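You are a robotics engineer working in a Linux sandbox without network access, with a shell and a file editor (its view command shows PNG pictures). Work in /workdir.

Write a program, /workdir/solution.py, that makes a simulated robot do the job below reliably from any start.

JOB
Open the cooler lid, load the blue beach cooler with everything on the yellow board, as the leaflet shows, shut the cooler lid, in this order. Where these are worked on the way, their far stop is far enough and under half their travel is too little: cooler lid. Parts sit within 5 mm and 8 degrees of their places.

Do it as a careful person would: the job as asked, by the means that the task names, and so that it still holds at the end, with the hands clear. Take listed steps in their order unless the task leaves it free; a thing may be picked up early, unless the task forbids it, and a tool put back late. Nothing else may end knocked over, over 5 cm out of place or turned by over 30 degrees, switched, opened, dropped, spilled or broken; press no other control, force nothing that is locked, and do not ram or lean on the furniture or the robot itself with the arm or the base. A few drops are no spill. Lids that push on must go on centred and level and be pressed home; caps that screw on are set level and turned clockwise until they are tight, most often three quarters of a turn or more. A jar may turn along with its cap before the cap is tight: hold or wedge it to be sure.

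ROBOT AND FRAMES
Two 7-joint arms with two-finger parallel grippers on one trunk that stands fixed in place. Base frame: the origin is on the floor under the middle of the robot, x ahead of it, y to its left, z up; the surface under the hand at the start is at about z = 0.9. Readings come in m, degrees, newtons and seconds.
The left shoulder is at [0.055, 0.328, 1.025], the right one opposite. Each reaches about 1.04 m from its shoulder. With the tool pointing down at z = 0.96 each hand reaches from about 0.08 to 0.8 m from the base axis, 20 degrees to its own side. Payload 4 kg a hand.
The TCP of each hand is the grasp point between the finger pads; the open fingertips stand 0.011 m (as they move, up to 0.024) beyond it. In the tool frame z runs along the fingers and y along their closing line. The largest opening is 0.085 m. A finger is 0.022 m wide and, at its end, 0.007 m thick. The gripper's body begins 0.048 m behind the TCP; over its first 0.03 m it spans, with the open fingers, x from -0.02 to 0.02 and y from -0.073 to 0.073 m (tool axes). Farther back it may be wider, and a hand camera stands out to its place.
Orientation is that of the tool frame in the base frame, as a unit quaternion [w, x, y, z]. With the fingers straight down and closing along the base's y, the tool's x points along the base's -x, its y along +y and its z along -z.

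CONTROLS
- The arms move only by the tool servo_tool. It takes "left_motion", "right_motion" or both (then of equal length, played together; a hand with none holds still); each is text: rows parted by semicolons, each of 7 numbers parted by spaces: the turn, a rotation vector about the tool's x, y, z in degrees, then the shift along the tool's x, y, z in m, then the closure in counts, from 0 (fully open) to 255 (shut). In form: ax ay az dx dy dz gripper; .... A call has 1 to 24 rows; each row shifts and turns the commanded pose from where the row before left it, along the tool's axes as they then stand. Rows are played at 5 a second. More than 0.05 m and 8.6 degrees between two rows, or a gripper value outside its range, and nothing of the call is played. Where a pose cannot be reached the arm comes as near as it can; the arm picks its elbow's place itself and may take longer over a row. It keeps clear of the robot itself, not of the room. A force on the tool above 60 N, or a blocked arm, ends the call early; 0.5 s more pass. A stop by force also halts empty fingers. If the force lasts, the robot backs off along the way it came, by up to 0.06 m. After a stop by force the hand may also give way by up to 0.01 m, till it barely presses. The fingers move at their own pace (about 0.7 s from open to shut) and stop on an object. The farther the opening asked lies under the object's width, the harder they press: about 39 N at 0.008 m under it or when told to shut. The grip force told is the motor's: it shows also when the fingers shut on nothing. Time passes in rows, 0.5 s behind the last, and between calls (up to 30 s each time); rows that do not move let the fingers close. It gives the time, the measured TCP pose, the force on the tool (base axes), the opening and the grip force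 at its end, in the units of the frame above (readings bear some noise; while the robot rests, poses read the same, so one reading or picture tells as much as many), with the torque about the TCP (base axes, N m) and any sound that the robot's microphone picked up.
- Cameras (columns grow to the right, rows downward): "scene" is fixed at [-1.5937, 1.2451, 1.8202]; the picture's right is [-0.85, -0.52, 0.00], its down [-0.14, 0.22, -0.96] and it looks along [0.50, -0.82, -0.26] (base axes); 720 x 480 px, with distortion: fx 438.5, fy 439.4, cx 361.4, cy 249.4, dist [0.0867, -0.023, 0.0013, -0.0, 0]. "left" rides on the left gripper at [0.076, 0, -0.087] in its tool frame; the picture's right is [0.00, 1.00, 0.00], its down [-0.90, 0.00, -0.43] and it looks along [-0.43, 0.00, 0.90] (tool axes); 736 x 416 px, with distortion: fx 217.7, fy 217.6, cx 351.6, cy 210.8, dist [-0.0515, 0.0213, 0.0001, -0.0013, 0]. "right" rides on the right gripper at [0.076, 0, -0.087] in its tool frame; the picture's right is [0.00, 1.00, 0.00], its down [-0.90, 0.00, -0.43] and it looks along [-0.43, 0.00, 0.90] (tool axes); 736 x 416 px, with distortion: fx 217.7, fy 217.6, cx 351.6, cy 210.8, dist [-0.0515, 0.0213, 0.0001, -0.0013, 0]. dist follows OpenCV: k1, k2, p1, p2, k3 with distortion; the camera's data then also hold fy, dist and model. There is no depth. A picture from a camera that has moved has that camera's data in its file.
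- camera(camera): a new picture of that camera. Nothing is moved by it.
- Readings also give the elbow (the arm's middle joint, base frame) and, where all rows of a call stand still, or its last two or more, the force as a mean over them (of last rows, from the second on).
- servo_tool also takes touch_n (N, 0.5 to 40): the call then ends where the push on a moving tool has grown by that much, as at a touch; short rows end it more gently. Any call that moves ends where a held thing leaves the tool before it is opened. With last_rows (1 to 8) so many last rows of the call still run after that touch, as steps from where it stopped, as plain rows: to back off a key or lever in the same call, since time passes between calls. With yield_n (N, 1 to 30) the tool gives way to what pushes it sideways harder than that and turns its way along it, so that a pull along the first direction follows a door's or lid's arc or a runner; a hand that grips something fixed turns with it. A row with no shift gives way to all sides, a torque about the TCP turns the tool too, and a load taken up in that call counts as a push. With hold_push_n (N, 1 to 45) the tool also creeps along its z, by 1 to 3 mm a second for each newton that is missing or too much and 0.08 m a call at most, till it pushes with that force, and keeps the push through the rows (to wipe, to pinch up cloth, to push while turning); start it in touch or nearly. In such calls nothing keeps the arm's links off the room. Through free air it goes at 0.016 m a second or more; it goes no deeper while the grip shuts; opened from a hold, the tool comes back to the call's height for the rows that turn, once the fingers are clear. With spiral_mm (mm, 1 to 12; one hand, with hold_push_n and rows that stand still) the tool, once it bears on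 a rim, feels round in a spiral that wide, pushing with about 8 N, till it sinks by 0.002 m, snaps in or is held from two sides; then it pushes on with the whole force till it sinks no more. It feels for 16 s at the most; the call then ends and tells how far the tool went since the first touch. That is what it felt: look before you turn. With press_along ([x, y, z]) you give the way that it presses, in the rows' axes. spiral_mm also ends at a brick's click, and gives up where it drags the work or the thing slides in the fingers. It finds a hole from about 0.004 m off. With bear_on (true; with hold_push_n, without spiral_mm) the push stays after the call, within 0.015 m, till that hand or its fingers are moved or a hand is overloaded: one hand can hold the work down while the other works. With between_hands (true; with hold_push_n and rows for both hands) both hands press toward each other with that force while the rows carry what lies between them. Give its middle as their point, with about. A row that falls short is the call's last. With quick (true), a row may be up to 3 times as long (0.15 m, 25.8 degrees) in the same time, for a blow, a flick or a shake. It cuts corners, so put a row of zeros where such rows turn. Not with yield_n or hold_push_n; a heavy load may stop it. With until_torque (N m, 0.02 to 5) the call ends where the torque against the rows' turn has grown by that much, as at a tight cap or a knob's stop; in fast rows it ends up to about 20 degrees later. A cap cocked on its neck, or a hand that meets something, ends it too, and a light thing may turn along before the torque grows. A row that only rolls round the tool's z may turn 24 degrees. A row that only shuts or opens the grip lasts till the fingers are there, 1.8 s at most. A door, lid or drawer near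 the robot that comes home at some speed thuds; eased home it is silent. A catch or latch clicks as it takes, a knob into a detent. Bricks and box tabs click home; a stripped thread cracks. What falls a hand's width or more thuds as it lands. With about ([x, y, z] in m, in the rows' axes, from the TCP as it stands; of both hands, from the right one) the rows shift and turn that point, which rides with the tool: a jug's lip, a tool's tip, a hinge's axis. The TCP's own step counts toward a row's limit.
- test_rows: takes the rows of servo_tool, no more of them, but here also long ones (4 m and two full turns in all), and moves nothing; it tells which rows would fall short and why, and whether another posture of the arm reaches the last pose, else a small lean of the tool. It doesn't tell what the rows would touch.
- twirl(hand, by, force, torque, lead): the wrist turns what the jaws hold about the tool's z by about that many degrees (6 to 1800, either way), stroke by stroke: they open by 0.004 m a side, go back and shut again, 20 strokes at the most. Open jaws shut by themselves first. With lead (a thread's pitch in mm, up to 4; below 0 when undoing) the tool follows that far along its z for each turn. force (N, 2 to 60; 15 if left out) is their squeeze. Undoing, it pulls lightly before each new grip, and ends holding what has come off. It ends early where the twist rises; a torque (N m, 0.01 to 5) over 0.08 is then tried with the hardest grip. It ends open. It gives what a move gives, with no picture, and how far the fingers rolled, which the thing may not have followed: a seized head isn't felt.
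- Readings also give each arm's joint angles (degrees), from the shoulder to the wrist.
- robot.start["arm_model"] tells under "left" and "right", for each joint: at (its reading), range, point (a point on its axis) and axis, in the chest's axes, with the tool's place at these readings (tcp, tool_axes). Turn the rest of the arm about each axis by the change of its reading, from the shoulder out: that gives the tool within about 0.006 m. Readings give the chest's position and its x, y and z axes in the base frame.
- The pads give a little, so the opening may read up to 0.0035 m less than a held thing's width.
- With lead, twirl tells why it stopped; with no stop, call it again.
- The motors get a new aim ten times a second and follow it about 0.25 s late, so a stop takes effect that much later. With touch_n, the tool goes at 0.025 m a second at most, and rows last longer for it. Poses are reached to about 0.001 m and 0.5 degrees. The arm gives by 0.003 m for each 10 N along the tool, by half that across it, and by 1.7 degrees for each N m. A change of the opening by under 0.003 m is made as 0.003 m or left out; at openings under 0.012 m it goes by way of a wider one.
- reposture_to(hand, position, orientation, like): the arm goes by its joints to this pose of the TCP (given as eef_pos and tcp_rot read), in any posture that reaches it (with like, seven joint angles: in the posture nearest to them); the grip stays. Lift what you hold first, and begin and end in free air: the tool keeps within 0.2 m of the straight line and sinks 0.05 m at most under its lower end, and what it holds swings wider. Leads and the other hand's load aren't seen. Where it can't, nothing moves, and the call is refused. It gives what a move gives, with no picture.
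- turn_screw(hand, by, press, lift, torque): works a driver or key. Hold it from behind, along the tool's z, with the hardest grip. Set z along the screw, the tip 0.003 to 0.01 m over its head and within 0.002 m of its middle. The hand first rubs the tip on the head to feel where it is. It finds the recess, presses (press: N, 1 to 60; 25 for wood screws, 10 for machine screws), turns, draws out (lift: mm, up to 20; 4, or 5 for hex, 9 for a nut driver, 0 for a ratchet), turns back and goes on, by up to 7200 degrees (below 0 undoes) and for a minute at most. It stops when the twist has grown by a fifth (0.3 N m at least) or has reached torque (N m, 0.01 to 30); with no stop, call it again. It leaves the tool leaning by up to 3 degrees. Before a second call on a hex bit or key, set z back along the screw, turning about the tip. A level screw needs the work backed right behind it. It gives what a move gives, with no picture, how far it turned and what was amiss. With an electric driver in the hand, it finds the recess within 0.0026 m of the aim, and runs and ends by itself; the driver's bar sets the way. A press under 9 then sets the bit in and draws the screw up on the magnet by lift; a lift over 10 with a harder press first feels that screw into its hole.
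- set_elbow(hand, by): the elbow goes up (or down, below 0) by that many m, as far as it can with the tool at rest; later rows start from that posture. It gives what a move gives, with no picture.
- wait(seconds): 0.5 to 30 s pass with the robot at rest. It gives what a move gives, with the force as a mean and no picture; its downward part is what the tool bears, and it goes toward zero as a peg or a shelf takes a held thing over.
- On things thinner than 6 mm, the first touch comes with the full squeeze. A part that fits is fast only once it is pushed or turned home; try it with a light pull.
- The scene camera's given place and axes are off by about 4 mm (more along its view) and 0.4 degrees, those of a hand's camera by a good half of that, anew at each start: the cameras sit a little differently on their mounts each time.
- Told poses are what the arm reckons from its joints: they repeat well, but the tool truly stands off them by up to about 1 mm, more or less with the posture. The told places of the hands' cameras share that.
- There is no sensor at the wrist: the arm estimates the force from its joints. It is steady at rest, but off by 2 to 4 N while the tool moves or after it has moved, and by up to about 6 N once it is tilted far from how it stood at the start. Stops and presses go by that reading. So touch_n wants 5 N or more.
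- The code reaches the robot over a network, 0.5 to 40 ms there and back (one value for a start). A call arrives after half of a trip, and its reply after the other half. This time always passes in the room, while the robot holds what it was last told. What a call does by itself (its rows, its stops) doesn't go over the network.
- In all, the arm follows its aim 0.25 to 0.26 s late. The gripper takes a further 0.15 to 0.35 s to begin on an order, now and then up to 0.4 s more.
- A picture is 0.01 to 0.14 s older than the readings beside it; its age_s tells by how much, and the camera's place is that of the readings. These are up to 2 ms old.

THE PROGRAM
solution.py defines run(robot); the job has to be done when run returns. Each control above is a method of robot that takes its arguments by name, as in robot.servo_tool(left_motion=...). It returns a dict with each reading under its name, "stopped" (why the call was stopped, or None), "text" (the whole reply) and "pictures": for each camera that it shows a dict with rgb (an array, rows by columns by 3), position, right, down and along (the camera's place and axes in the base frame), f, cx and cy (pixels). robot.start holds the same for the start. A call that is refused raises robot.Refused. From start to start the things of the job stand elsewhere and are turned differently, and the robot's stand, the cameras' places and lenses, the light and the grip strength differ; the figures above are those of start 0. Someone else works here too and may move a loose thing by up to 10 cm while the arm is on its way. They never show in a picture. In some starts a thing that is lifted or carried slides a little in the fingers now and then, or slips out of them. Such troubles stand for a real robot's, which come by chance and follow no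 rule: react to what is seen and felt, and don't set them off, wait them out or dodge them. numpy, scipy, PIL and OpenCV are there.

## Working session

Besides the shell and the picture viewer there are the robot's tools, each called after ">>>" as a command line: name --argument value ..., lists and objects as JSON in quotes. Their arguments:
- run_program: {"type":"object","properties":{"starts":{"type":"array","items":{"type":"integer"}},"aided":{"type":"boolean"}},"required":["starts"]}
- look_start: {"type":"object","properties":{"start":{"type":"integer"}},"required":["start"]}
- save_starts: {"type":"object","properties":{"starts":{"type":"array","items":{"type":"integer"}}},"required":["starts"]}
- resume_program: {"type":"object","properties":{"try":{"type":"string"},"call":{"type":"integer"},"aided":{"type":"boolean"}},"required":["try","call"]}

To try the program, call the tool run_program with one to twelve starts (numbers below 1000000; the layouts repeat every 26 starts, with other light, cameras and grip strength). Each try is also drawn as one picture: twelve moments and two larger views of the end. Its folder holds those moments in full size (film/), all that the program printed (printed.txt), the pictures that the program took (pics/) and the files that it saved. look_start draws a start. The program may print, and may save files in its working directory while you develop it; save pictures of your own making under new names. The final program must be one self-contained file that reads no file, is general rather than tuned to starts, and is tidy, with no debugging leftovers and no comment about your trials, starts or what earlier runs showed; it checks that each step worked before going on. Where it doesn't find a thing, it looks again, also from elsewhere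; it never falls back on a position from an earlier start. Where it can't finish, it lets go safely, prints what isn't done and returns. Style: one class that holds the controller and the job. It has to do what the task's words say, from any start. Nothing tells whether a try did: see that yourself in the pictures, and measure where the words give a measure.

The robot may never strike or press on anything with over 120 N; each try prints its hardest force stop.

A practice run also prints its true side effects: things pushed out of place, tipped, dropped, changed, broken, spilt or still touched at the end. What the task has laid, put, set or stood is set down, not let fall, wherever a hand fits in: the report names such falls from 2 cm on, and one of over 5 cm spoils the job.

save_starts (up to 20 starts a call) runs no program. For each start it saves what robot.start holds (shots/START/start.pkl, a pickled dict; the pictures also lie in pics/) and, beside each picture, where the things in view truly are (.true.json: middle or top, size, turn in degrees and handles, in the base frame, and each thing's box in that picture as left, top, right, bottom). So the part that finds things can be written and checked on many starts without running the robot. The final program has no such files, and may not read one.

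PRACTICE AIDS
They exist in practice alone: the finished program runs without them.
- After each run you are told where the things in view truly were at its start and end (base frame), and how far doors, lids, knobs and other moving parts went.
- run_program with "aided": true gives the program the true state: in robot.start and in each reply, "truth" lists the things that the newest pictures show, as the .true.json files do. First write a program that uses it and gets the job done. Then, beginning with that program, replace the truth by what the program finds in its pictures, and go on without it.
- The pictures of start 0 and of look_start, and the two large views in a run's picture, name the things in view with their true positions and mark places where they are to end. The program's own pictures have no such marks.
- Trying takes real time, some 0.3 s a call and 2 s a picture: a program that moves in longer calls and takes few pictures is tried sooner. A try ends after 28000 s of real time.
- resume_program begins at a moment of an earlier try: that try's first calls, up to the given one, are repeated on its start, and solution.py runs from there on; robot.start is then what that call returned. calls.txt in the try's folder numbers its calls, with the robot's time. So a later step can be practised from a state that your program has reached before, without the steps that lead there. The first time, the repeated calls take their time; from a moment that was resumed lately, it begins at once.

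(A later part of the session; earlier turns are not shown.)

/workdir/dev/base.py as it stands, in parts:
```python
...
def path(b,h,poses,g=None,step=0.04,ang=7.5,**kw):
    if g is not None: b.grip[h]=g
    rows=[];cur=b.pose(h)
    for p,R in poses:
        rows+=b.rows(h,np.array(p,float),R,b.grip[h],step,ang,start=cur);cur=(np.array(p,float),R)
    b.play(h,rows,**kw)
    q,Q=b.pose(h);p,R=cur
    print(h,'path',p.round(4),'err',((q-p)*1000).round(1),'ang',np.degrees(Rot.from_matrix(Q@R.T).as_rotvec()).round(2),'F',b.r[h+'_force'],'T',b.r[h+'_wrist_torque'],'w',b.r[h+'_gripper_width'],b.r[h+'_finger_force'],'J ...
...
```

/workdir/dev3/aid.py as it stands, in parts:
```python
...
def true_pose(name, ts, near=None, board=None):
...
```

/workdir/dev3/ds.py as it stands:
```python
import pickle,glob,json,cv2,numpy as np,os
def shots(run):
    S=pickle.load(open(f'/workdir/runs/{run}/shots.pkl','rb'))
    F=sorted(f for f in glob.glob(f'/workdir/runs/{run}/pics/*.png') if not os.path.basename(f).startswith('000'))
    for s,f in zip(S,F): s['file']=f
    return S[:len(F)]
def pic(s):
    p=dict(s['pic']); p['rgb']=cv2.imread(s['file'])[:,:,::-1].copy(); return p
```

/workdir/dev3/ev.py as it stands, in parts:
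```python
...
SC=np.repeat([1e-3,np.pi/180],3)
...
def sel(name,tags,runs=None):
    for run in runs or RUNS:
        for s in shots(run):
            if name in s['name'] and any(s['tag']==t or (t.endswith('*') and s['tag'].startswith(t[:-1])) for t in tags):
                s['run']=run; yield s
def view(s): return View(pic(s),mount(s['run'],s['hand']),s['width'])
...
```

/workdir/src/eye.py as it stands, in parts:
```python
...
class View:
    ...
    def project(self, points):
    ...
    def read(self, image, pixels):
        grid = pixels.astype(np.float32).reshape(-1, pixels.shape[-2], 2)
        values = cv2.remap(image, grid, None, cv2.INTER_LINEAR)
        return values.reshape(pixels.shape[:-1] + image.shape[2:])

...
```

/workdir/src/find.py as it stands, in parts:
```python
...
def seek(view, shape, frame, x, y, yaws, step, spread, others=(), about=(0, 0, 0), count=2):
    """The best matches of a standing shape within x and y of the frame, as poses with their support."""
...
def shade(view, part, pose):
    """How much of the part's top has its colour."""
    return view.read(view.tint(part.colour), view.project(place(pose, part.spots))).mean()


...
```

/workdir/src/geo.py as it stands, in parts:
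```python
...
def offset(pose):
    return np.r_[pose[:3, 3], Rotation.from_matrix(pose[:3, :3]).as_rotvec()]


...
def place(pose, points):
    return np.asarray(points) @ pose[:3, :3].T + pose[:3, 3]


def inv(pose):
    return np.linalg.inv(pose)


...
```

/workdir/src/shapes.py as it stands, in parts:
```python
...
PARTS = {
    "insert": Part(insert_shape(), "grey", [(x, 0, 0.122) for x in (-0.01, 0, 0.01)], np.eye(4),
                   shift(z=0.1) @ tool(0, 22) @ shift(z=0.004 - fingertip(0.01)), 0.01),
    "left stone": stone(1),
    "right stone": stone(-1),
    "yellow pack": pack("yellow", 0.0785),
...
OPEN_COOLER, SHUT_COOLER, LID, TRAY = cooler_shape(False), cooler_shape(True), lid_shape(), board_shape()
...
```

View /workdir/v/a.png

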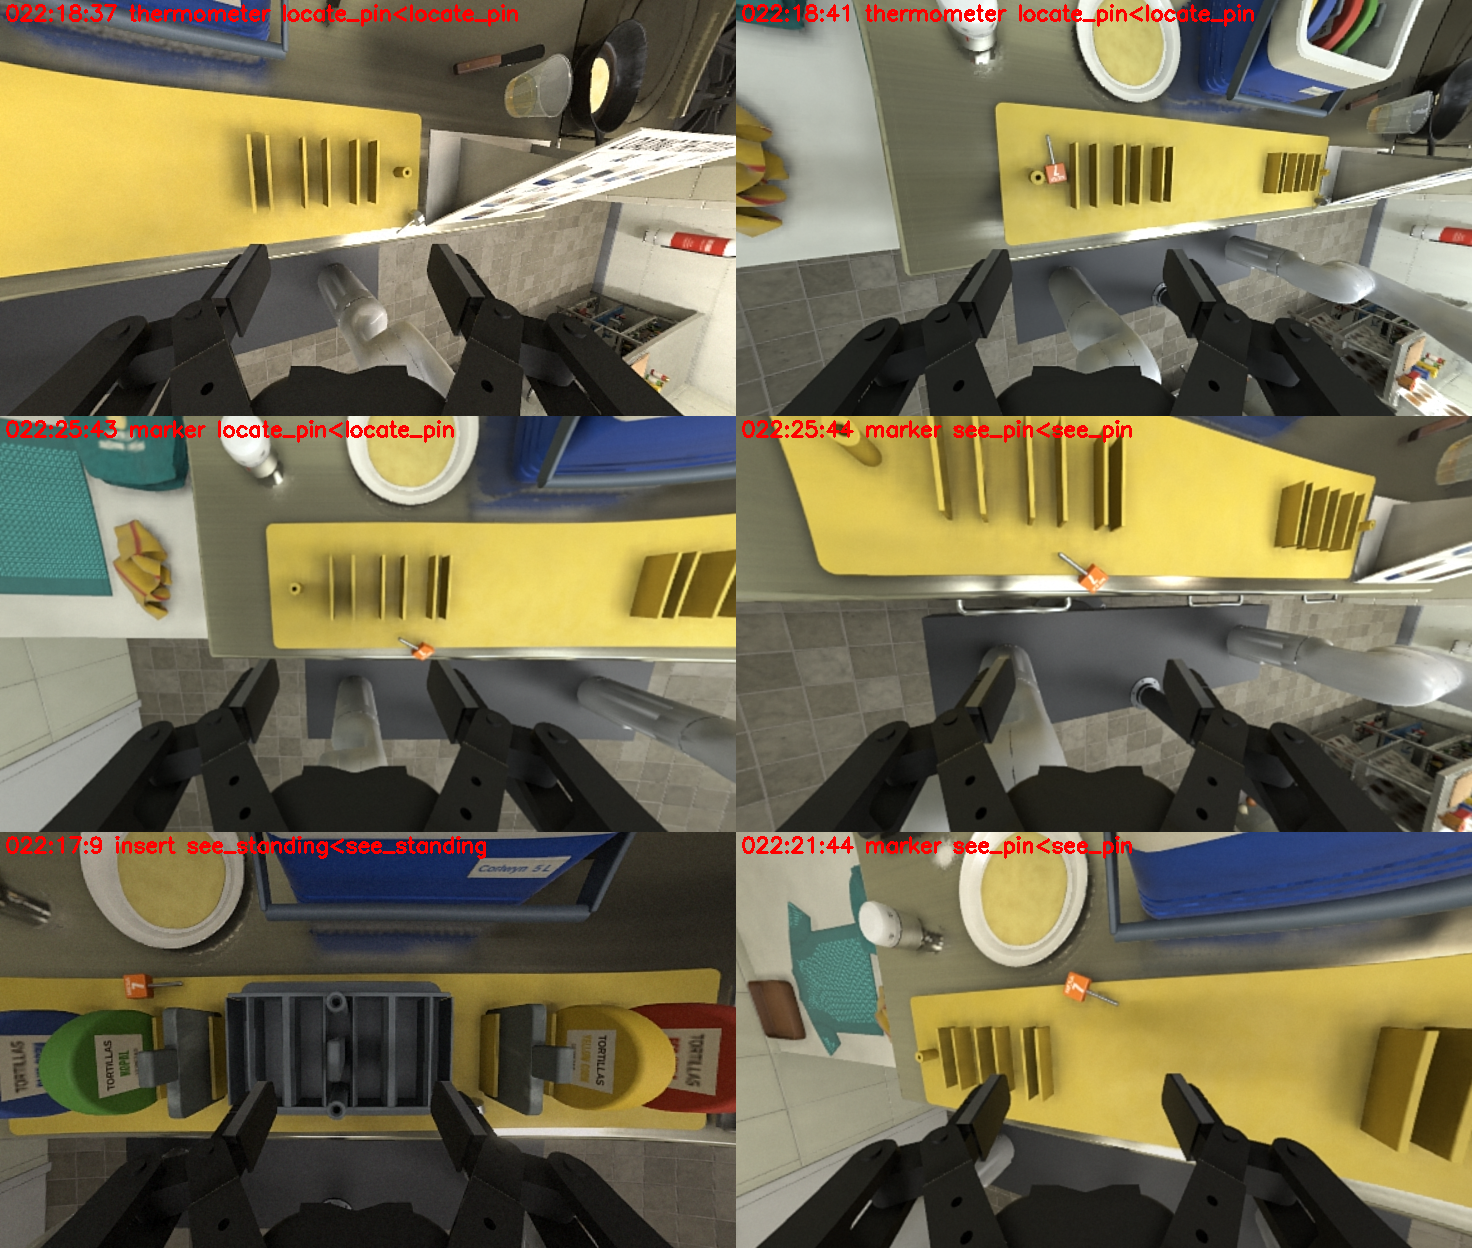

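```bash
cd /workdir && python3 - <<'E'
import os
print([s for s in range(26) if not os.path.exists(f'/workdir/shots/{s}/start.pkl')])
exec(open('/workdir/dev3/ev.py').read())
runs=[os.path.basename(d) for d in sorted(glob.glob('/workdir/runs/02[12]_start*'))]
for run in runs:
    out=[]
    for s in sel('',['locate_pin*'],[run]):
        t=[t for t in s['truth'] if 'marker' in t['name']]
        if not t or s['hand']!='left' or t[0]['tilt']<60: continue
        v=view(s); c=np.array(t[0]['centre']); u=v.project(c).astype(int)
        H=v.hsv[max(u[1]-16,0):u[1]+16,max(u[0]-16,0):u[0]+16].reshape(-1,3); m=(H[:,0]<34)&(H[:,1]>0.2)
        if m.sum()<10: continue
        out=[m.sum(),np.percentile(H[m],[20,50,80],axis=0).T.round(2).tolist(),'board',np.median(H[~m],0).round(2)]
        break
    print(run,*out)
for run,i in (('022_start17',9),('022_start23',9)):
    S=shots(run); s=S[i]; s['run']=run; v=view(s); T=true_pose('insert',s['truth']); part=PARTS['insert']
    for p,su in seek(v,part.shape,T,0.012,0.008,(-2,0,2),0.001,(3,3,2,2,2,2),[(TRAY,s['board'])],(0,0,0.05)): print(run,round(su,2),shade(v,part,p),(offset(inv(T)@p)/SC).round(1),v.read(v.hsv,v.project(place(p,part.spots))).round(2).tolist())
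E
```

```text
[]
021_start0 313 [[24.66, 25.49, 27.97], [0.57, 0.72, 0.78], [143.01, 187.92, 198.7]] board [ 51.15   0.58 153.65]
021_start1 228 [[23.71, 24.68, 27.98], [0.59, 0.75, 0.81], [162.18, 194.59, 207.13]] board [ 44.71   0.62 126.47]
021_start16 298 [[20.03, 22.6, 26.31], [0.41, 0.51, 0.63], [187.15, 223.09, 233.79]] board [ 44.28   0.56 162.34]
021_start2 219 [[22.16, 24.15, 27.74], [0.5, 0.67, 0.74], [123.22, 143.82, 159.41]] board [ 48.3    0.62 124.03]
022_start17 311 [[23.41, 23.99, 26.08], [0.5, 0.7, 0.78], [144.27, 186.34, 192.56]] board [ 46.79   0.52 125.72]
022_start18 231 [[21.94, 23.71, 27.14], [0.51, 0.65, 0.7], [150.32, 178.78, 191.65]] board [ 49.91   0.56 143.03]
022_start19 248 [[23.87, 25.28, 27.34], [0.54, 0.77, 0.84], [162.53, 182.66, 189.69]] board [ 45.29   0.54 105.73]
022_start20 274 [[24.66, 26.39, 28.19], [0.56, 0.75, 0.82], [208.29, 227.11, 236.36]] board [ 45.39   0.63 172.53]
022_start21 220 [[28.56, 29.8, 31.61], [0.61, 0.69, 0.74], [223.23, 247.3, 252.75]] board [ 49.79   0.55 223.79]
022_start22
022_start23 271 [[21.85, 24.37, 27.55], [0.32, 0.47, 0.57], [204.87, 234.22, 242.33]] board [ 48.49   0.33 166.74]
022_start24 260 [[21.74, 24.29, 27.7], [0.56, 0.65, 0.74], [133.55, 166.99, 181.64]] board [44.25  0.68 81.65]
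022_start25 261 [[24.94, 26.59, 29.28], [0.41, 0.61, 0.74], [142.03, 212.74, 244.67]] board [ 48.31   0.51 185.17]
022_start17 0.86 1.0 [ -3.3 -10.2   0.2   0.1  -0.5  -1. ] [[164.22999572753906, 0.029999999329447746, 63.7599983215332], [214.1699981689453, 0.029999999329447746, 84.37000274658203], [183.2899932861328, 0.03999999910593033, 87.87999725341797]]
022_start17 0.86 1.0 [ -3.4 -10.2   0.2   0.1  -0.5  -1. ] [[163.92999267578125, 0.029999999329447746, 63.779998779296875], [214.1699981689453, 0.029999999329447746, 84.37000274658203], [183.2899932861328, 0.03999999910593033, 87.87999725341797]]
022_start23 0.84 1.0 [ 0.8  0.3  0.2 -0.2  0.4  0.3] [[189.07000732421875, 0.03999999910593033, 106.52999877929688], [168.0800018310547, 0.05000000074505806, 91.08000183105469], [158.2100067138672, 0.03999999910593033, 87.9000015258789]]
022_start23 0.84 1.0 [ 0.8  0.3  0.2 -0.2  0.4  0.3] [[189.07000732421875, 0.03999999910593033, 106.52999877929688], [167.83999633789062, 0.05000000074505806, 91.04000091552734], [158.2100067138672, 0.03999999910593033, 87.9000015258789]]
```

```bash
cd /workdir && wc -l src/*.py && cat src/job.py
```

```text
  222 src/eye.py
  141 src/find.py
   79 src/geo.py
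  604 src/job.py
  120 src/shapes.py
 1166 total


SIDE = {"left": 1, "right": -1}
SAFE = RIM + 0.075
PINCH = 0.016


class Trouble(Exception):
    """A step went wrong; the hand backs off and the step is tried anew."""


class CoolerJob:
    def __init__(self, robot):
        self.robot, self.state = robot, robot.start
        self.mounts = {hand: camera_mount(robot.start["pictures"][hand]) for hand in SIDE}
        self.hand, self.width = "left", OPENING
        self.cooler = self.board = self.overview = self.way_back = None
        self.nest = shift(z=FLOOR)
        self.loaded, self.latched, self.failures = [], False, 0
        self.likely = {"thermometer": -0.32, "marker": 0.32}

    # ---- Controller: one hand works at a time, the other waits aside.

    def reading(self, name):
        return self.state[f"{self.hand}_{name}"]

    def tcp(self):
        w, x, y, z = self.reading("tcp_rot")
        pose = shift(*self.reading("eef_pos"))
        pose[:3, :3] = Rotation.from_quat([x, y, z, w]).as_matrix()
        return pose

    def play(self, poses, step=0.04, **options):
        """Runs straight from pose to pose; tells whether the way was gone to its end."""
        closure = int(np.clip(round(255 * (1 - self.width / OPENING)), 0, 255))
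        rows, here = [], self.tcp()
        for pose in poses:
            distance, angle = gap(here, pose)
            count = int(max(1, np.ceil(distance / step), np.ceil(angle / min(7.5, 250 * step))))
            change = offset(inv(here) @ pose) / count
            for done in range(count):
                row = np.r_[np.degrees(change[3:]), Rotation.from_rotvec(-done * change[3:]).apply(change[:3])]
                rows.append(" ".join(f"{value:.5f}" for value in row) + f" {closure}")
            here = pose
        for first in range(0, len(rows), 24):
            self.state = self.robot.servo_tool(**{f"{self.hand}_motion": "; ".join(rows[first:first + 24])}, **options)
            if "left the tool" in self.state["text"] and self.way_back:
                raise Trouble("the part slipped out of the fingers")
            if self.state["stopped"] or "out of reach" in self.state["text"]:
                return False
        return True

    def move(self, *poses, step=0.04):
        done = self.play(poses, step)
        distance, angle = gap(self.tcp(), poses[-1])
        if not done or distance > 0.006 or angle > 3:
            raise Trouble(f"the {self.hand} hand did not get where it was sent")

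    def feel(self, pose, force=6, step=0.005):
        """Creeps to a pose until something is touched twice; gives the distance that is left."""
        for _ in range(2):
            if self.play([pose], step, touch_n=force):
                break
        return gap(self.tcp(), pose)[0]

    def grip(self, width):
        self.width = width
        self.play([self.tcp()])
        return self.reading("gripper_width")

    def look(self):
        self.reply = self.robot.camera(camera=self.hand)
        picture, opening = self.reply["pictures"][self.hand], self.reading("gripper_width")
        if self.mounts[self.hand][1] < 0.8 and opening > 0.084:
            self.mounts[self.hand] = max(self.mounts[self.hand], camera_mount(picture), key=lambda item: item[1])
        return View(picture, self.mounts[self.hand][0], opening)

    def wrist(self, pose, hand=None):
        """Where the wrist stands from the shoulder."""
        return pose[:3, 3] - 0.309 * pose[:3, 2] - [0.06, 0.33 * SIDE[hand or self.hand], 1.025]

    def stretch(self, pose, hand=None):
        return np.linalg.norm(self.wrist(pose, hand))

    def azimuth(self, pose):
        x, y, _ = self.wrist(pose)
        return np.degrees(np.arctan2(y, x))

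    def roll(self, pose):
        """Roughly the last joint's angle."""
        return wrap(np.degrees(np.arctan2(pose[0, 1], -pose[1, 1])) - self.azimuth(pose))

    def eased(self, pose, about=None):
        """The pose, leaned about a point as little as brings it into reach."""
        pivot = shift(*(pose if about is None else about)[:3, 3])
        leaned = [pivot @ turn("y", -lean) @ inv(pivot) @ pose for lean in range(35)]
        return next((pose for pose in leaned if self.stretch(pose) < 0.715), leaned[-1])

    def reposture(self, pose):
        x, y, z, w = Rotation.from_matrix(pose[:3, :3]).as_quat()
        like = [-self.azimuth(pose), 0, 0, 85, 0, 70, self.roll(pose)]
        self.state = self.robot.reposture_to(hand=self.hand, position=pose[:3, 3].tolist(), orientation=[w, x, y, z], like=like)

    def way_round(self, here, pose):
        """A straight way on which the wrist turns in the direction that its last joint allows."""
        twist = self.roll(pose) - self.roll(here)
        shares = (0.25, 0.5, 0.75) if abs(twist) > 90 else ()
        return [blend(here @ turn("z", -twist * k), pose @ turn("z", twist * (1 - k)), k) for k in shares] + [pose]

    def swing(self, pose):
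        self.move(*self.way_round(self.tcp(), pose))

    def travel(self, pose, height=SAFE):
        start, end = (self.eased(at_height(p, max(p[2, 3], height))) for p in (self.tcp(), pose))
        self.move(start, *self.way_round(start, end), pose)

    def unwind(self, pose):
        """Takes the empty hand high over the board and from there to a pose, in a plain posture."""
        here, self.width = self.tcp(), OPENING
        high = shift(*([0.35, np.clip(pose[1, 3], -0.35, 0.35), 1.26] - here[:3, 3])) @ here
        self.play([self.eased(at_height(here, max(here[2, 3], SAFE))), high])
        if self.tcp()[2, 3] < SAFE + 0.03:
            raise Trouble(f"the {self.hand} hand does not get clear")
        self.reposture(pose)

    def park(self):
        self.unwind(shift(0.30, 0.52 * SIDE[self.hand], 1.30) @ tool(30 * SIDE[self.hand], 20))

    def limber(self):
        """Opens the hand, and unwinds the arm if its joints have wandered far."""
        self.width, joints = OPENING, np.abs(self.reading("joint angles"))
        if max(joints[0], joints[2]) > 70 or joints[6] > 100:
            self.unwind(shift(0.36, 0.28 * SIDE[self.hand], 1.26) @ tool(0, 20))

    def approach(self, hand, pose):
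        """Brings this hand, empty and open, to a pose."""
        if hand != self.hand:
            self.park()
            self.hand = hand
        self.limber()
        self.travel(pose)

    def viewpoint(self, target, distance, attitude, up=12):
        """The tool's pose at which its camera sees the target from that far, clear of the fingers."""
        sight = place(attitude @ turn("y", -up), [0, 0, distance]) + place(attitude, CAMERA[:3, 3])
        return shift(*(target - sight)) @ attitude

    def take(self, pose, width, *lift):
        """Creeps to a grasp, shuts the fingers on something of that width and lifts it along the given shifts."""
        if self.feel(pose) > 0.005:
            raise Trouble("the fingers met something on their way")
        opening = self.width
        if abs(self.grip(0.0) - width) > 0.004:
            self.grip(opening)
            raise Trouble("the fingers did not close on the part")
        grasp = self.tcp()
        self.way_back = opening, [change @ grasp for change in reversed(lift)], grasp
        self.move(*(change @ grasp for change in lift), step=0.01)
        return grasp

    def release(self, width):
        self.way_back = None
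        self.grip(width)

    def back_off(self):
        """Puts back what the hand still holds and takes it up to where it is clear of everything."""
        way_back, self.way_back, self.overview = self.way_back, None, None
        if way_back and self.grip(0.0) > 0.003:
            opening, above, grasp = way_back
            with suppress(Trouble):
                self.travel(above[0], SAFE + 0.13)
                self.move(*above, step=0.01)
                self.feel(grasp)
            self.grip(opening)
        here = self.tcp()
        self.play([self.eased(at_height(here, here[2, 3] + 0.04)), self.eased(at_height(here, max(here[2, 3] + 0.04, SAFE)))], 0.02)
        self.grip(OPENING)
        self.limber()

    # ---- The lid

    def see_cooler(self, view, shut=False):
        """Brings the cooler's pose up to date; tells whether it was found."""
        for reach in (0.012, 0.12):
            pose, support = find_cooler(view, self.cooler, shut, reach, reach)
            if support > (0.55 if shut else 0.7):
                self.cooler = pose
                return True
        return False

    def search_cooler(self):
        for x, y, pitch in ((0.36, -0.2, 45), (0.4, -0.05, 40), (0.4, -0.4, 40)):
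            self.approach("right", shift(x, y, 1.27) @ tool(0, pitch))
            pose, support = find_cooler(self.look(), shift(0.65, y + 0.05), True, 0.2, 0.36)
            if support > 0.52:
                return pose
        raise Trouble("the cooler was not found")

    def lid_angle(self):
        if self.cooler is None:
            self.cooler = self.search_cooler()
        self.approach("right", self.cooler @ shift(-0.2, 0.02 * self.failures, RIM + 0.14) @ tool(0, 62))
        view = self.look()
        if not (self.see_cooler(view) or self.see_cooler(view, shut=True)):
            raise Trouble("the cooler was not found")
        return find_lid(view, self.cooler)

    def look_inside(self):
        self.width = OPENING
        self.travel(self.eased(self.cooler @ shift(-0.065, 0, RIM + 0.11) @ tool(0, 25), self.cooler @ shift(z=RIM)))
        view = self.look()
        if not self.see_cooler(view):
            raise Trouble("the open cooler was not found")
        return view

    def is_open(self):
        return self.lid_angle() > 98 and self.look_inside() is not None

    def lid_hold(self, angle):
        """The tool's pose with the lid's tab between the fingers."""
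        tab = HINGE @ turn("y", angle) @ shift(np.interp(angle, [45, 80], [-0.2245, -0.223]), 0, 0.013)
        return self.cooler @ shift(*tab[:3, 3]) @ tool(0, np.interp(angle, [0, 45, 85, 108], [52, 66, 66, 56])) @ shift(z=-0.0076)

    def take_lid(self):
        angle = self.lid_angle()
        angle = 0 if angle < 5 else 108 if angle > 100 else angle
        self.move(self.lid_hold(angle) @ shift(z=-0.05))
        if angle == 0 and not self.see_cooler(self.look(), shut=True):
            raise Trouble("the lid's tab was not found")
        self.move(self.lid_hold(angle) @ shift(z=-0.03))
        if self.feel(self.lid_hold(angle)) > 0.005:
            raise Trouble("the fingers met the lid")
        self.grip(0.0779)
        if self.reading("finger_force") < 5:
            raise Trouble("the fingers did not close on the lid's tab")
        return angle

    def leave_lid(self):
        self.grip(OPENING)
        self.move(self.tcp() @ shift(z=-0.06), step=0.02)

    def open_lid(self):
        angle = self.take_lid()
        self.play([self.lid_hold(between) for between in np.r_[np.arange(angle + 3, 106, 3), 106]])
        self.leave_lid()

    def shut_lid(self):
        angle = self.take_lid()
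        if self.play([self.lid_hold(between) for between in np.arange(angle - 3, 8, -3)]):
            for between in range(min(7, int(angle)), -5, -1):
                self.play([self.lid_hold(between)])
                pressed = self.reading("force")[2] > 30
                self.latched = "click" in self.state["text"] or (pressed and self.tcp()[2, 3] < self.lid_hold(0)[2, 3] + 0.002)
                if self.latched or pressed:
                    break
        self.leave_lid()

    # ---- The insert, the stones and the packs

    def survey(self, aside=0.0):
        middle = self.cooler @ shift(-0.27, 0.07) if self.board is None else self.board
        pose = middle @ shift(-0.05, aside, 1.22) @ tool(0, 22)
        self.approach("left" if pose[1, 3] > 0.06 else "right", pose)
        self.overview = self.look()
        if self.board is None:
            board, support = find_board(self.overview, middle)
            self.board = board if support > 0.42 else None

    def locate(self, name):
        """Where a part stands: by the last overview or else by new ones, in its holder or anywhere on the board."""
        part = PARTS[name]
        for aside in (0.0, -0.15, 0.15):
            if aside or self.overview is None:
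                self.survey(aside)
            if self.board is None:
                continue
            top = self.board @ shift(z=BOARD)
            patches = [(top @ shift(y=y), 0.02, 0.006, (0,), 0.001) for y in part.holders]
            patches += [(top @ shift(y=aside), 0.1, 0.14 if name == "insert" else 0.3, range(-90, 90, 4), 0.003, 6)]
            for patch in patches:
                pose = find_standing(self.overview, part, self.board, *patch)
                if pose is not None:
                    return pose
        raise Trouble(f"the {name} was not found")

    def see_standing(self, name, near):
        upright = shift(*near[:3, 3]) @ turn("z", heading(near))
        pose = find_standing(self.look(), PARTS[name], self.board, upright, 0.012, 0.008, (-2, 0, 2), 0.001)
        if pose is None:
            raise Trouble(f"the {name} is no longer where it was")
        return pose

    def pick(self, name, opening):
        """Lifts a standing part above the cooler's rim; gives its pose in the tool's frame."""
        part, pose = PARTS[name], self.locate(name)
        hand = "right"
        if "pack" in name:
            ends = shift(z=0.12) @ pose @ part.hold, shift(z=0.04) @ self.seat(name) @ part.hold
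            hand = min(SIDE, key=lambda side: max(self.stretch(end, side) for end in ends) + 0.03 * (side != self.hand))
        azimuth = np.degrees(np.arctan2(pose[1, 3] - 0.33 * SIDE[hand], 0.6))
        if name == "insert" and abs(wrap(heading(pose) - azimuth)) > 90:
            pose = pose @ turn("z", 180)
        self.approach(hand, self.viewpoint(place(pose, [0, 0, 0.06]), 0.27, turn("x", 0.4 * azimuth) @ tool(0, 20)))
        pose = self.see_standing(name, pose)
        self.swing(shift(z=0.06) @ pose @ part.hold)
        pose = self.see_standing(name, pose)
        self.width = opening
        self.move(shift(z=0.035) @ pose @ part.hold)
        lift = [shift(z=0.045)]
        if name == "insert":
            far = place(pose, np.c_[rounded(0.0835, 0.1232, 0.0135), np.zeros(20)])[:, 0].max()
            clear_of_handle = min(0, self.cooler[0, 3] - 0.157 - far)
            lift = [shift(z=0.012), shift(clear_of_handle, 0, 0.012), shift(clear_of_handle, 0, 0.057)]
        held = inv(self.take(pose @ part.hold, part.width, *lift)) @ pose
        here = self.tcp()
        aside = here[1, 3] - self.cooler[1, 3]
        return held, [shift(z=0.075) @ here, shift(0, np.clip(aside, -0.25, 0.25) - aside, 0.13) @ here]

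    def seat(self, name):
        return self.cooler @ (shift(z=FLOOR) if name == "insert" else self.nest) @ PARTS[name].seat

    def contents(self):
        inside = [(PARTS[name].shape, self.cooler @ self.nest @ PARTS[name].seat) for name in self.loaded]
< truncated lines 331-338 >
...w how the part sits in the fingers."""
        view = self.look()
        pose, support = find_held(view, PARTS[name], view.tool @ held)
        if support < 0.5:
            raise Trouble(f"the {name} does not sit in the fingers as it was taken")
        return inv(view.tool) @ pose

    def lower(self, seat, held, over, inside, home):
        """Feels a part into its opening, a little aside if it strikes the edge, and on down. Heights are over the seat."""
        for x, y in ((0, 0), (0, 2.5), (0, -2.5), (2.5, 0), (-2.5, 0), (0, 5), (0, -5), (5, 0), (-5, 0)):
            aimed = shift(x / 1000, y / 1000) @ seat
            self.move(self.posed(aimed @ shift(z=over), held), step=0.02)
            if (self.feel(self.posed(aimed @ shift(z=inside), held), step=0.003) < 0.004
                    and self.feel(aimed @ shift(z=home) @ inv(held), force=7) < 0.013):
                return
            self.move(self.posed(aimed @ shift(z=over), held), step=0.02)
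        raise Trouble("the part does not go into its place")

    def load_insert(self, name):
        held, way = self.pick(name, 0.04)
        rim = RIM - FLOOR
        self.move(*way, self.seat(name) @ shift(z=rim + 0.025) @ inv(held), step=0.03)
        held = self.aim(name, held)
        self.lower(self.seat(name), held, rim + 0.008, rim - 0.025, -0.002)
        self.release(0.04)
        self.move(shift(z=0.06) @ self.tcp(), step=0.03)

    def load_stone(self, name):
        held, way = self.pick(name, 0.055)
        inward = -np.sign(PARTS[name].seat[1, 3])
        self.move(*way, self.posed(self.seat(name) @ shift(0, 0.02 * inward, 0.16), held), step=0.03)
        held = self.aim(name, held)
        way = [self.seat(name) @ shift(0, y * inward, z) for y, z in ((0.015, 0.13), (0.008, 0.1), (0.004, 0.07))]
        self.move(*(self.posed(pose, held) for pose in way), step=0.02)
        self.lower(self.seat(name), held, 0.047, 0.02, -0.0015)
        self.release(0.05)
        here = self.tcp()
        self.move(self.eased(shift(0, 0.008 * inward, 0.04) @ here), self.eased(shift(-0.06, 0.058 * inward, 0.1) @ here), step=0.02)

    def load_pack(self, name):
        held, way = self.pick(name, 0.055)
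        outward = np.sign(PARTS[name].seat[1, 3])
        lean = shift(0, 0.001 * outward)
        if abs(PARTS[name].seat[1, 3]) > 0.05:
            lean = lean @ shift(z=0.0014) @ turn("x", 6 * outward)
        self.move(*way, self.posed(shift(z=0.16) @ self.seat(name) @ lean, held), step=0.03)
        held = self.aim(name, held)
        seat = self.seat(name) @ lean
        self.move(*(self.posed(shift(z=z) @ seat, held) for z in (0.12, 0.08)), step=0.02)
        self.lower(seat, held, 0.047, 0.02, -0.0015)
        self.release(0.03)
        self.move(self.eased(shift(*0.035 * seat[:3, 2]) @ self.tcp()), step=0.01)
        self.move(self.eased(shift(-0.03, 0, 0.04) @ self.tcp()))

    def is_loaded(self, name):
        """Looks into the cooler: does the part sit in its place?"""
        view, part = self.look_inside(), PARTS[name]
        others = self.contents()[:1] + self.contents()[2:]
        if name != "insert":
            others.append((part.shape, self.seat(name)))
        guess = at_height(self.cooler @ self.nest, self.cooler[2, 3] + FLOOR)
        pose, support = seek(view, PARTS["insert"].shape, guess, 0.003, 0.003, (0,), 0.001, (1.5, 1.5, 0.4, 0, 0, 0.7), others)[0]
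        if support > 0.55:
            self.nest = inv(self.cooler) @ pose
        if name == "insert":
            return support > 0.6
        leans = (0,) if part.head else (-6, -3, 0, 3, 6)
        poses = [self.seat(name) @ turn("x", lean) for lean in leans]
        guess = search([view], part.shape, poses, lattice(0.003, 0.003, 0, 0.001), self.contents(), pitch=3)[0][1]
        pose, support = fit([view], part.shape, guess, (1, 1, 1, 2, 1, 1), self.contents())
        return support > (0.59 if "stone" in name else 0.5) and shade(view, part, pose) > 0.7

    # ---- The pins: each is pinched by its stem, laid out in the board's middle and taken there by its head.

    def lying(self, name, x, y, stem):
        height = 0.0165 if name == "thermometer" else 0.0065
        return self.board @ shift(x, y, BOARD + height) @ turn("z", stem + 180) @ turn("y", 90)

    def pin_hand(self, point):
        return "left" if point[1] > self.board[1, 3] + 0.15 else "right"

    def locate_pin(self, name, xs=(-0.15, 0.22), ys=(-0.49, 0.58)):
        """Looks over a patch of the board and the counter round it, first where the pin is likeliest."""
        lookouts = [(y, lean) for y in (-0.32, 0.0, 0.32) if ys[0] < y < ys[1] for lean in (0, -22 if y else 22)]
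        lookouts.sort(key=lambda item: (abs(item[0] - self.likely[name]), bool(item[1]) != self.failures % 2))
        best, merit = None, 0.0
        for y, lean in lookouts:
            target = place(self.board, [0, y, BOARD])
            self.approach(self.pin_hand(target), self.viewpoint(target, 0.37, turn("x", lean) @ tool(0, 15), up=16))
            view = self.look()
            spots = spot_pins(view, name, self.board, xs, np.clip([y - 0.26, y + 0.26], *ys))
            eye = place(inv(self.cooler), view.pose[:3, 3])
            spots = [spot for spot in spots if not COOLER_BULK.covers(eye, place(inv(self.cooler) @ spot[1], [[0, 0, 0]]))[0]]
            for score, guess in spots[:3]:
                pose, support = fit_pin([view], name, self.board, guess)
                if 2 * score + support > merit:
                    best, merit = pose, 2 * score + support
            if merit > 1.9:
                break
        return best if merit > 1.5 else None

    def see_pin(self, name, near, earlier=None):
        """The pin's pose by a new picture, alone or together with an earlier one."""
        view = self.look()
        if earlier is None:
            x, y, _ = place(inv(self.board), near[:3, 3])
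            spots = spot_pins(view, name, self.board, (x - 0.06, x + 0.06), (y - 0.06, y + 0.06))
            guesses = [near] + [guess for _, guess in spots[:1]]
            pose, support = max((fit_pin([view], name, self.board, guess) for guess in guesses), key=lambda item: item[1])
        else:
            pose, support = fit_pin([earlier, view], name, self.board, near)
            support = min(support, fit([view], PARTS[name].shape, pose, (1, 1, 1, 1, 1, 1))[1])
        if support < 0.43:
            raise Trouble(f"the {name} is no longer where it was")
        return pose, view

    def clearance(self, pose, opening):
        """Least distances of the gripper from the surfaces below and from what stands on them."""
        tip, half = fingertip(opening), opening / 2
        outline = [(0.011, half, tip), (0.011, half + 0.007, tip), (0.011, half + 0.013, tip - 0.006),
                   (0.014, half + 0.014, tip - 0.04), (0.014, half + 0.031, tip - 0.047), (0.018, 0.066, -0.075),
                   (0.038, 0.03, -0.105), (0.045, 0.045, -0.25)]
        line = np.concatenate([np.linspace(a, b, 5) for a, b in zip(outline, outline[1:])])
        points = [line * [sx, sy, 1] for sx in (-1, 0, 1) for sy in (-1, 1)]
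        points.append([[x, y, z] for x, z in ((0.088, -0.087), (0.1, -0.11), (-0.053, -0.087)) for y in (-0.02, 0.02)])
        points = place(pose, np.concatenate(points))
        x, y, z = place(inv(self.board), points).T
        floor = np.minimum(z - COUNTER, np.max([abs(x) - 0.107, abs(y) - 0.462, z - BOARD], 0))
        things = [np.max([abs(x) - 0.05, abs(abs(y) - 0.26) - 0.094, z - BOARD - 0.032], 0),
                  np.maximum(np.hypot(x, abs(y) - 0.41) - 0.009, z - BOARD - 0.032),
                  np.maximum(y + 0.464, 0.87 * (0.55 * (z - BOARD) - 0.12 - x))]
        if not self.loaded:
            things += [np.maximum(abs(abs(y) - middle) - 0.013, np.hypot(x, z - BOARD - 0.0485) - radius)
                       for middle, radius in ((0.335, 0.0575), (0.255, 0.0575), (0.18, 0.07))]
        x, y, z = place(inv(self.cooler), points).T
        things += [np.max([abs(x) - 0.106, abs(y) - 0.146, z - RIM], 0), np.max([abs(x + 0.07) - 0.075, abs(y) - 0.16, abs(z - 1.0) - 0.03], 0)]
        return floor.min(), np.min(things)

    def pinch(self, name, pose, rest):
        """The best way to pinch a pin's stem and lay it down at rest: the tool's poses there and here."""
        def strain(grasp):
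            floor, things = self.clearance(grasp, PINCH)
            return (400 * max(0, 0.0012 - floor) + 100 * max(0, 0.008 - things) + max(0, abs(self.roll(grasp)) - 140) / 40
                    + 10 * max(0, 0.36 - self.stretch(grasp)) + 30 * max(0, self.stretch(grasp) - 0.7) + max(0, grasp[2, 2] + 0.65) * 3)

        options = []
        for along, pitch, spin, depth in product((0.02, 0.014, 0.028, 0.036), (90, 75, 105, 62, 118, 135), (0, 180), (0.008, 0.006, 0.004, 0.0025)):
            hold = shift(z=-along) @ tool(0, pitch, spin) @ shift(z=depth - fingertip(0.006))
            options.append((strain(rest @ hold) - 30 * depth + abs(pitch - 90) / 300 + 8 * abs(along - 0.02), hold))
        best = (np.inf, None, None)
        upward = np.degrees(np.arctan2(-pose[2, 1], -pose[2, 0]))
        rolls = range(0, 360, 15) if abs(pose[2, 2]) > 0.8 else upward + np.arange(-36, 37, 12)
        for cost, hold in sorted(options, key=lambda option: option[0]):
            if cost > best[0]:
                break
            for roll in rolls:
                askew = wrap(roll, 180) if name == "marker" else 0
                grasp = pose @ turn("z", roll) @ hold
                total = cost + strain(grasp) + (1 + grasp[2, 2]) / 3 + abs(askew) / 100 + max(0, abs(askew) - 58)
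                if total < best[0]:
                    best = total, grasp, rest @ hold
        if best[0] > 2.5:
            raise Trouble(f"the {name} lies where the fingers cannot get at it")
        return best[1:]

    def lay_out(self, name, pose, rest):
        """Pinches a pin by its stem and lays it down again as given."""
        lean = 20 if abs(pose[1, 3] - self.board[1, 3]) < 0.15 else -20
        self.approach(self.pin_hand(pose[:3, 3]), self.viewpoint(pose[:3, 3], 0.28, turn("x", lean) @ tool(0, 15)))
        pose, view = self.see_pin(name, pose)
        self.width = PINCH
        grasp, _ = self.pinch(name, pose, rest)
        self.swing(grasp @ shift(z=-0.165))
        self.move(grasp @ shift(z=-0.085))
        pose, _ = self.see_pin(name, pose, view)
        grasp, down = self.pinch(name, pose, rest)
        self.swing(grasp @ shift(z=-0.05))
        self.move(grasp @ shift(z=-0.03))
        out = shift(*(-0.04 * grasp[:3, 2]))
        self.take(grasp, 0.006, out)
        height = BOARD + (0.07 if self.loaded else 0.15)
        start = at_height(out @ out @ grasp, height + 0.02)
        self.move(start, *self.way_round(start, at_height(down, height + 0.02)), shift(z=0.03) @ down)
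        self.feel(down, step=0.003)
        self.release(0.03)
        self.move(shift(z=0.04) @ down, step=0.02)
        self.move(shift(z=0.14) @ down)

    def secure_thermometer(self):
        """Lays the thermometer safely if it could roll off the board's front edge."""
        name = "thermometer"
        self.survey()
        pose = self.locate_pin(name, (-0.13, -0.07), (-0.49, -0.14))
        if pose is not None:
            on_board = inv(self.board) @ pose
            x, _, z = place(on_board, [0, 0, 0.007])
            if z > BOARD + 0.011 and x + 0.105 < 0.018 * abs(on_board[1, 2]):
                self.lay_out(name, pose, self.lying(name, -0.06, -0.295, 180))

    def load_pin(self, name):
        part, rest = PARTS[name], self.lying(name, 0, 0.085, 98)

        def at_rest(pose):
            return gap(pose, rest)[0] < 0.03 and pose[:3, 2] @ rest[:3, 2] > 0.94 and pose[:3, 0] @ rest[:3, 0] > 0.9

        pose = self.locate_pin(name)
        if pose is None:
            raise Trouble(f"the {name} was not found")
        self.likely[name] = place(inv(self.board), pose[:3, 3])[1]
        if not at_rest(pose):
            self.lay_out(name, pose, rest)
            self.likely[name] = 0.0
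        self.approach("right", self.viewpoint(rest[:3, 3], 0.25, tool(90, 35)))
        pose, view = self.see_pin(name, rest)
        if not at_rest(pose):
            raise Trouble(f"the {name} did not stay where it was laid")
        grasp = pose @ part.hold @ shift(z=-0.02)
        self.move(shift(z=0.08) @ grasp, shift(z=0.025) @ grasp)
        pose, _ = self.see_pin(name, pose, view)
        self.width = part.width + 0.016
        self.move(shift(z=0.02) @ pose @ part.hold)
        held = inv(self.take(pose @ part.hold, part.width, shift(z=0.03))) @ pose
        held[1, 3] = 0
        beside = self.cooler @ shift(-0.17, 0, RIM + 0.1) @ tool(0, 24, 180)
        before_wall = self.seat("thermometer") @ shift(z=0.122) @ inv(held)
        self.move(shift(z=0.19) @ self.tcp(), beside, before_wall)
        held = self.aim(name, held)
        self.move(self.posed(self.seat(name) @ shift(z=0.1), held))
        self.lower(self.seat(name), held, 0.048, 0.028, 0.01)
        self.release(part.width + 0.005)
        here = self.tcp()
        self.move(shift(z=0.04) @ here, step=0.01)
        self.move(shift(-0.03, 0, 0.1) @ here, self.cooler @ shift(-0.15, 0, RIM + 0.13) @ tool(90, 0))

    # ---- The job

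    def insist(self, what, action, done, tries):
        """Repeats a step until it is seen to have worked."""
        for self.failures in range(tries):
            try:
                if self.failures and done():
                    return True
                action()
                if done():
                    return True
                print(f"{what}: not seen to have worked")
            except (Trouble, self.robot.Refused) as trouble:
                print(f"{what}: {trouble}")
                self.back_off()
        return False

    def work(self):
        """Does the steps in their order; gives those that are not done."""
        if not self.insist("open the lid", self.open_lid, self.is_open, 4):
            return ["open the lid", *PARTS, "shut the lid"]
        self.insist("secure the thermometer", self.secure_thermometer, lambda: True, 1)
        for name, part in PARTS.items():
            load = self.load_pin if part.head else getattr(self, "load_" + name.split()[-1])
            if not self.insist(name, lambda: load(name), lambda: self.is_loaded(name), 9 if part.head else 6):
                return [*list(PARTS)[len(self.loaded):], "shut the lid"]
            self.loaded.append(name)
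        if not self.insist("shut the lid", self.shut_lid, lambda: self.latched and self.lid_angle() < 5, 4):
            return ["shut the lid"]
        return []

    def run(self):
        undone = self.work()
        with suppress(Trouble, self.robot.Refused):
            self.park()
        print("Not done: " + ", ".join(undone) if undone else "The cooler is loaded and shut.")


def run(robot):
    CoolerJob(robot).run()
```

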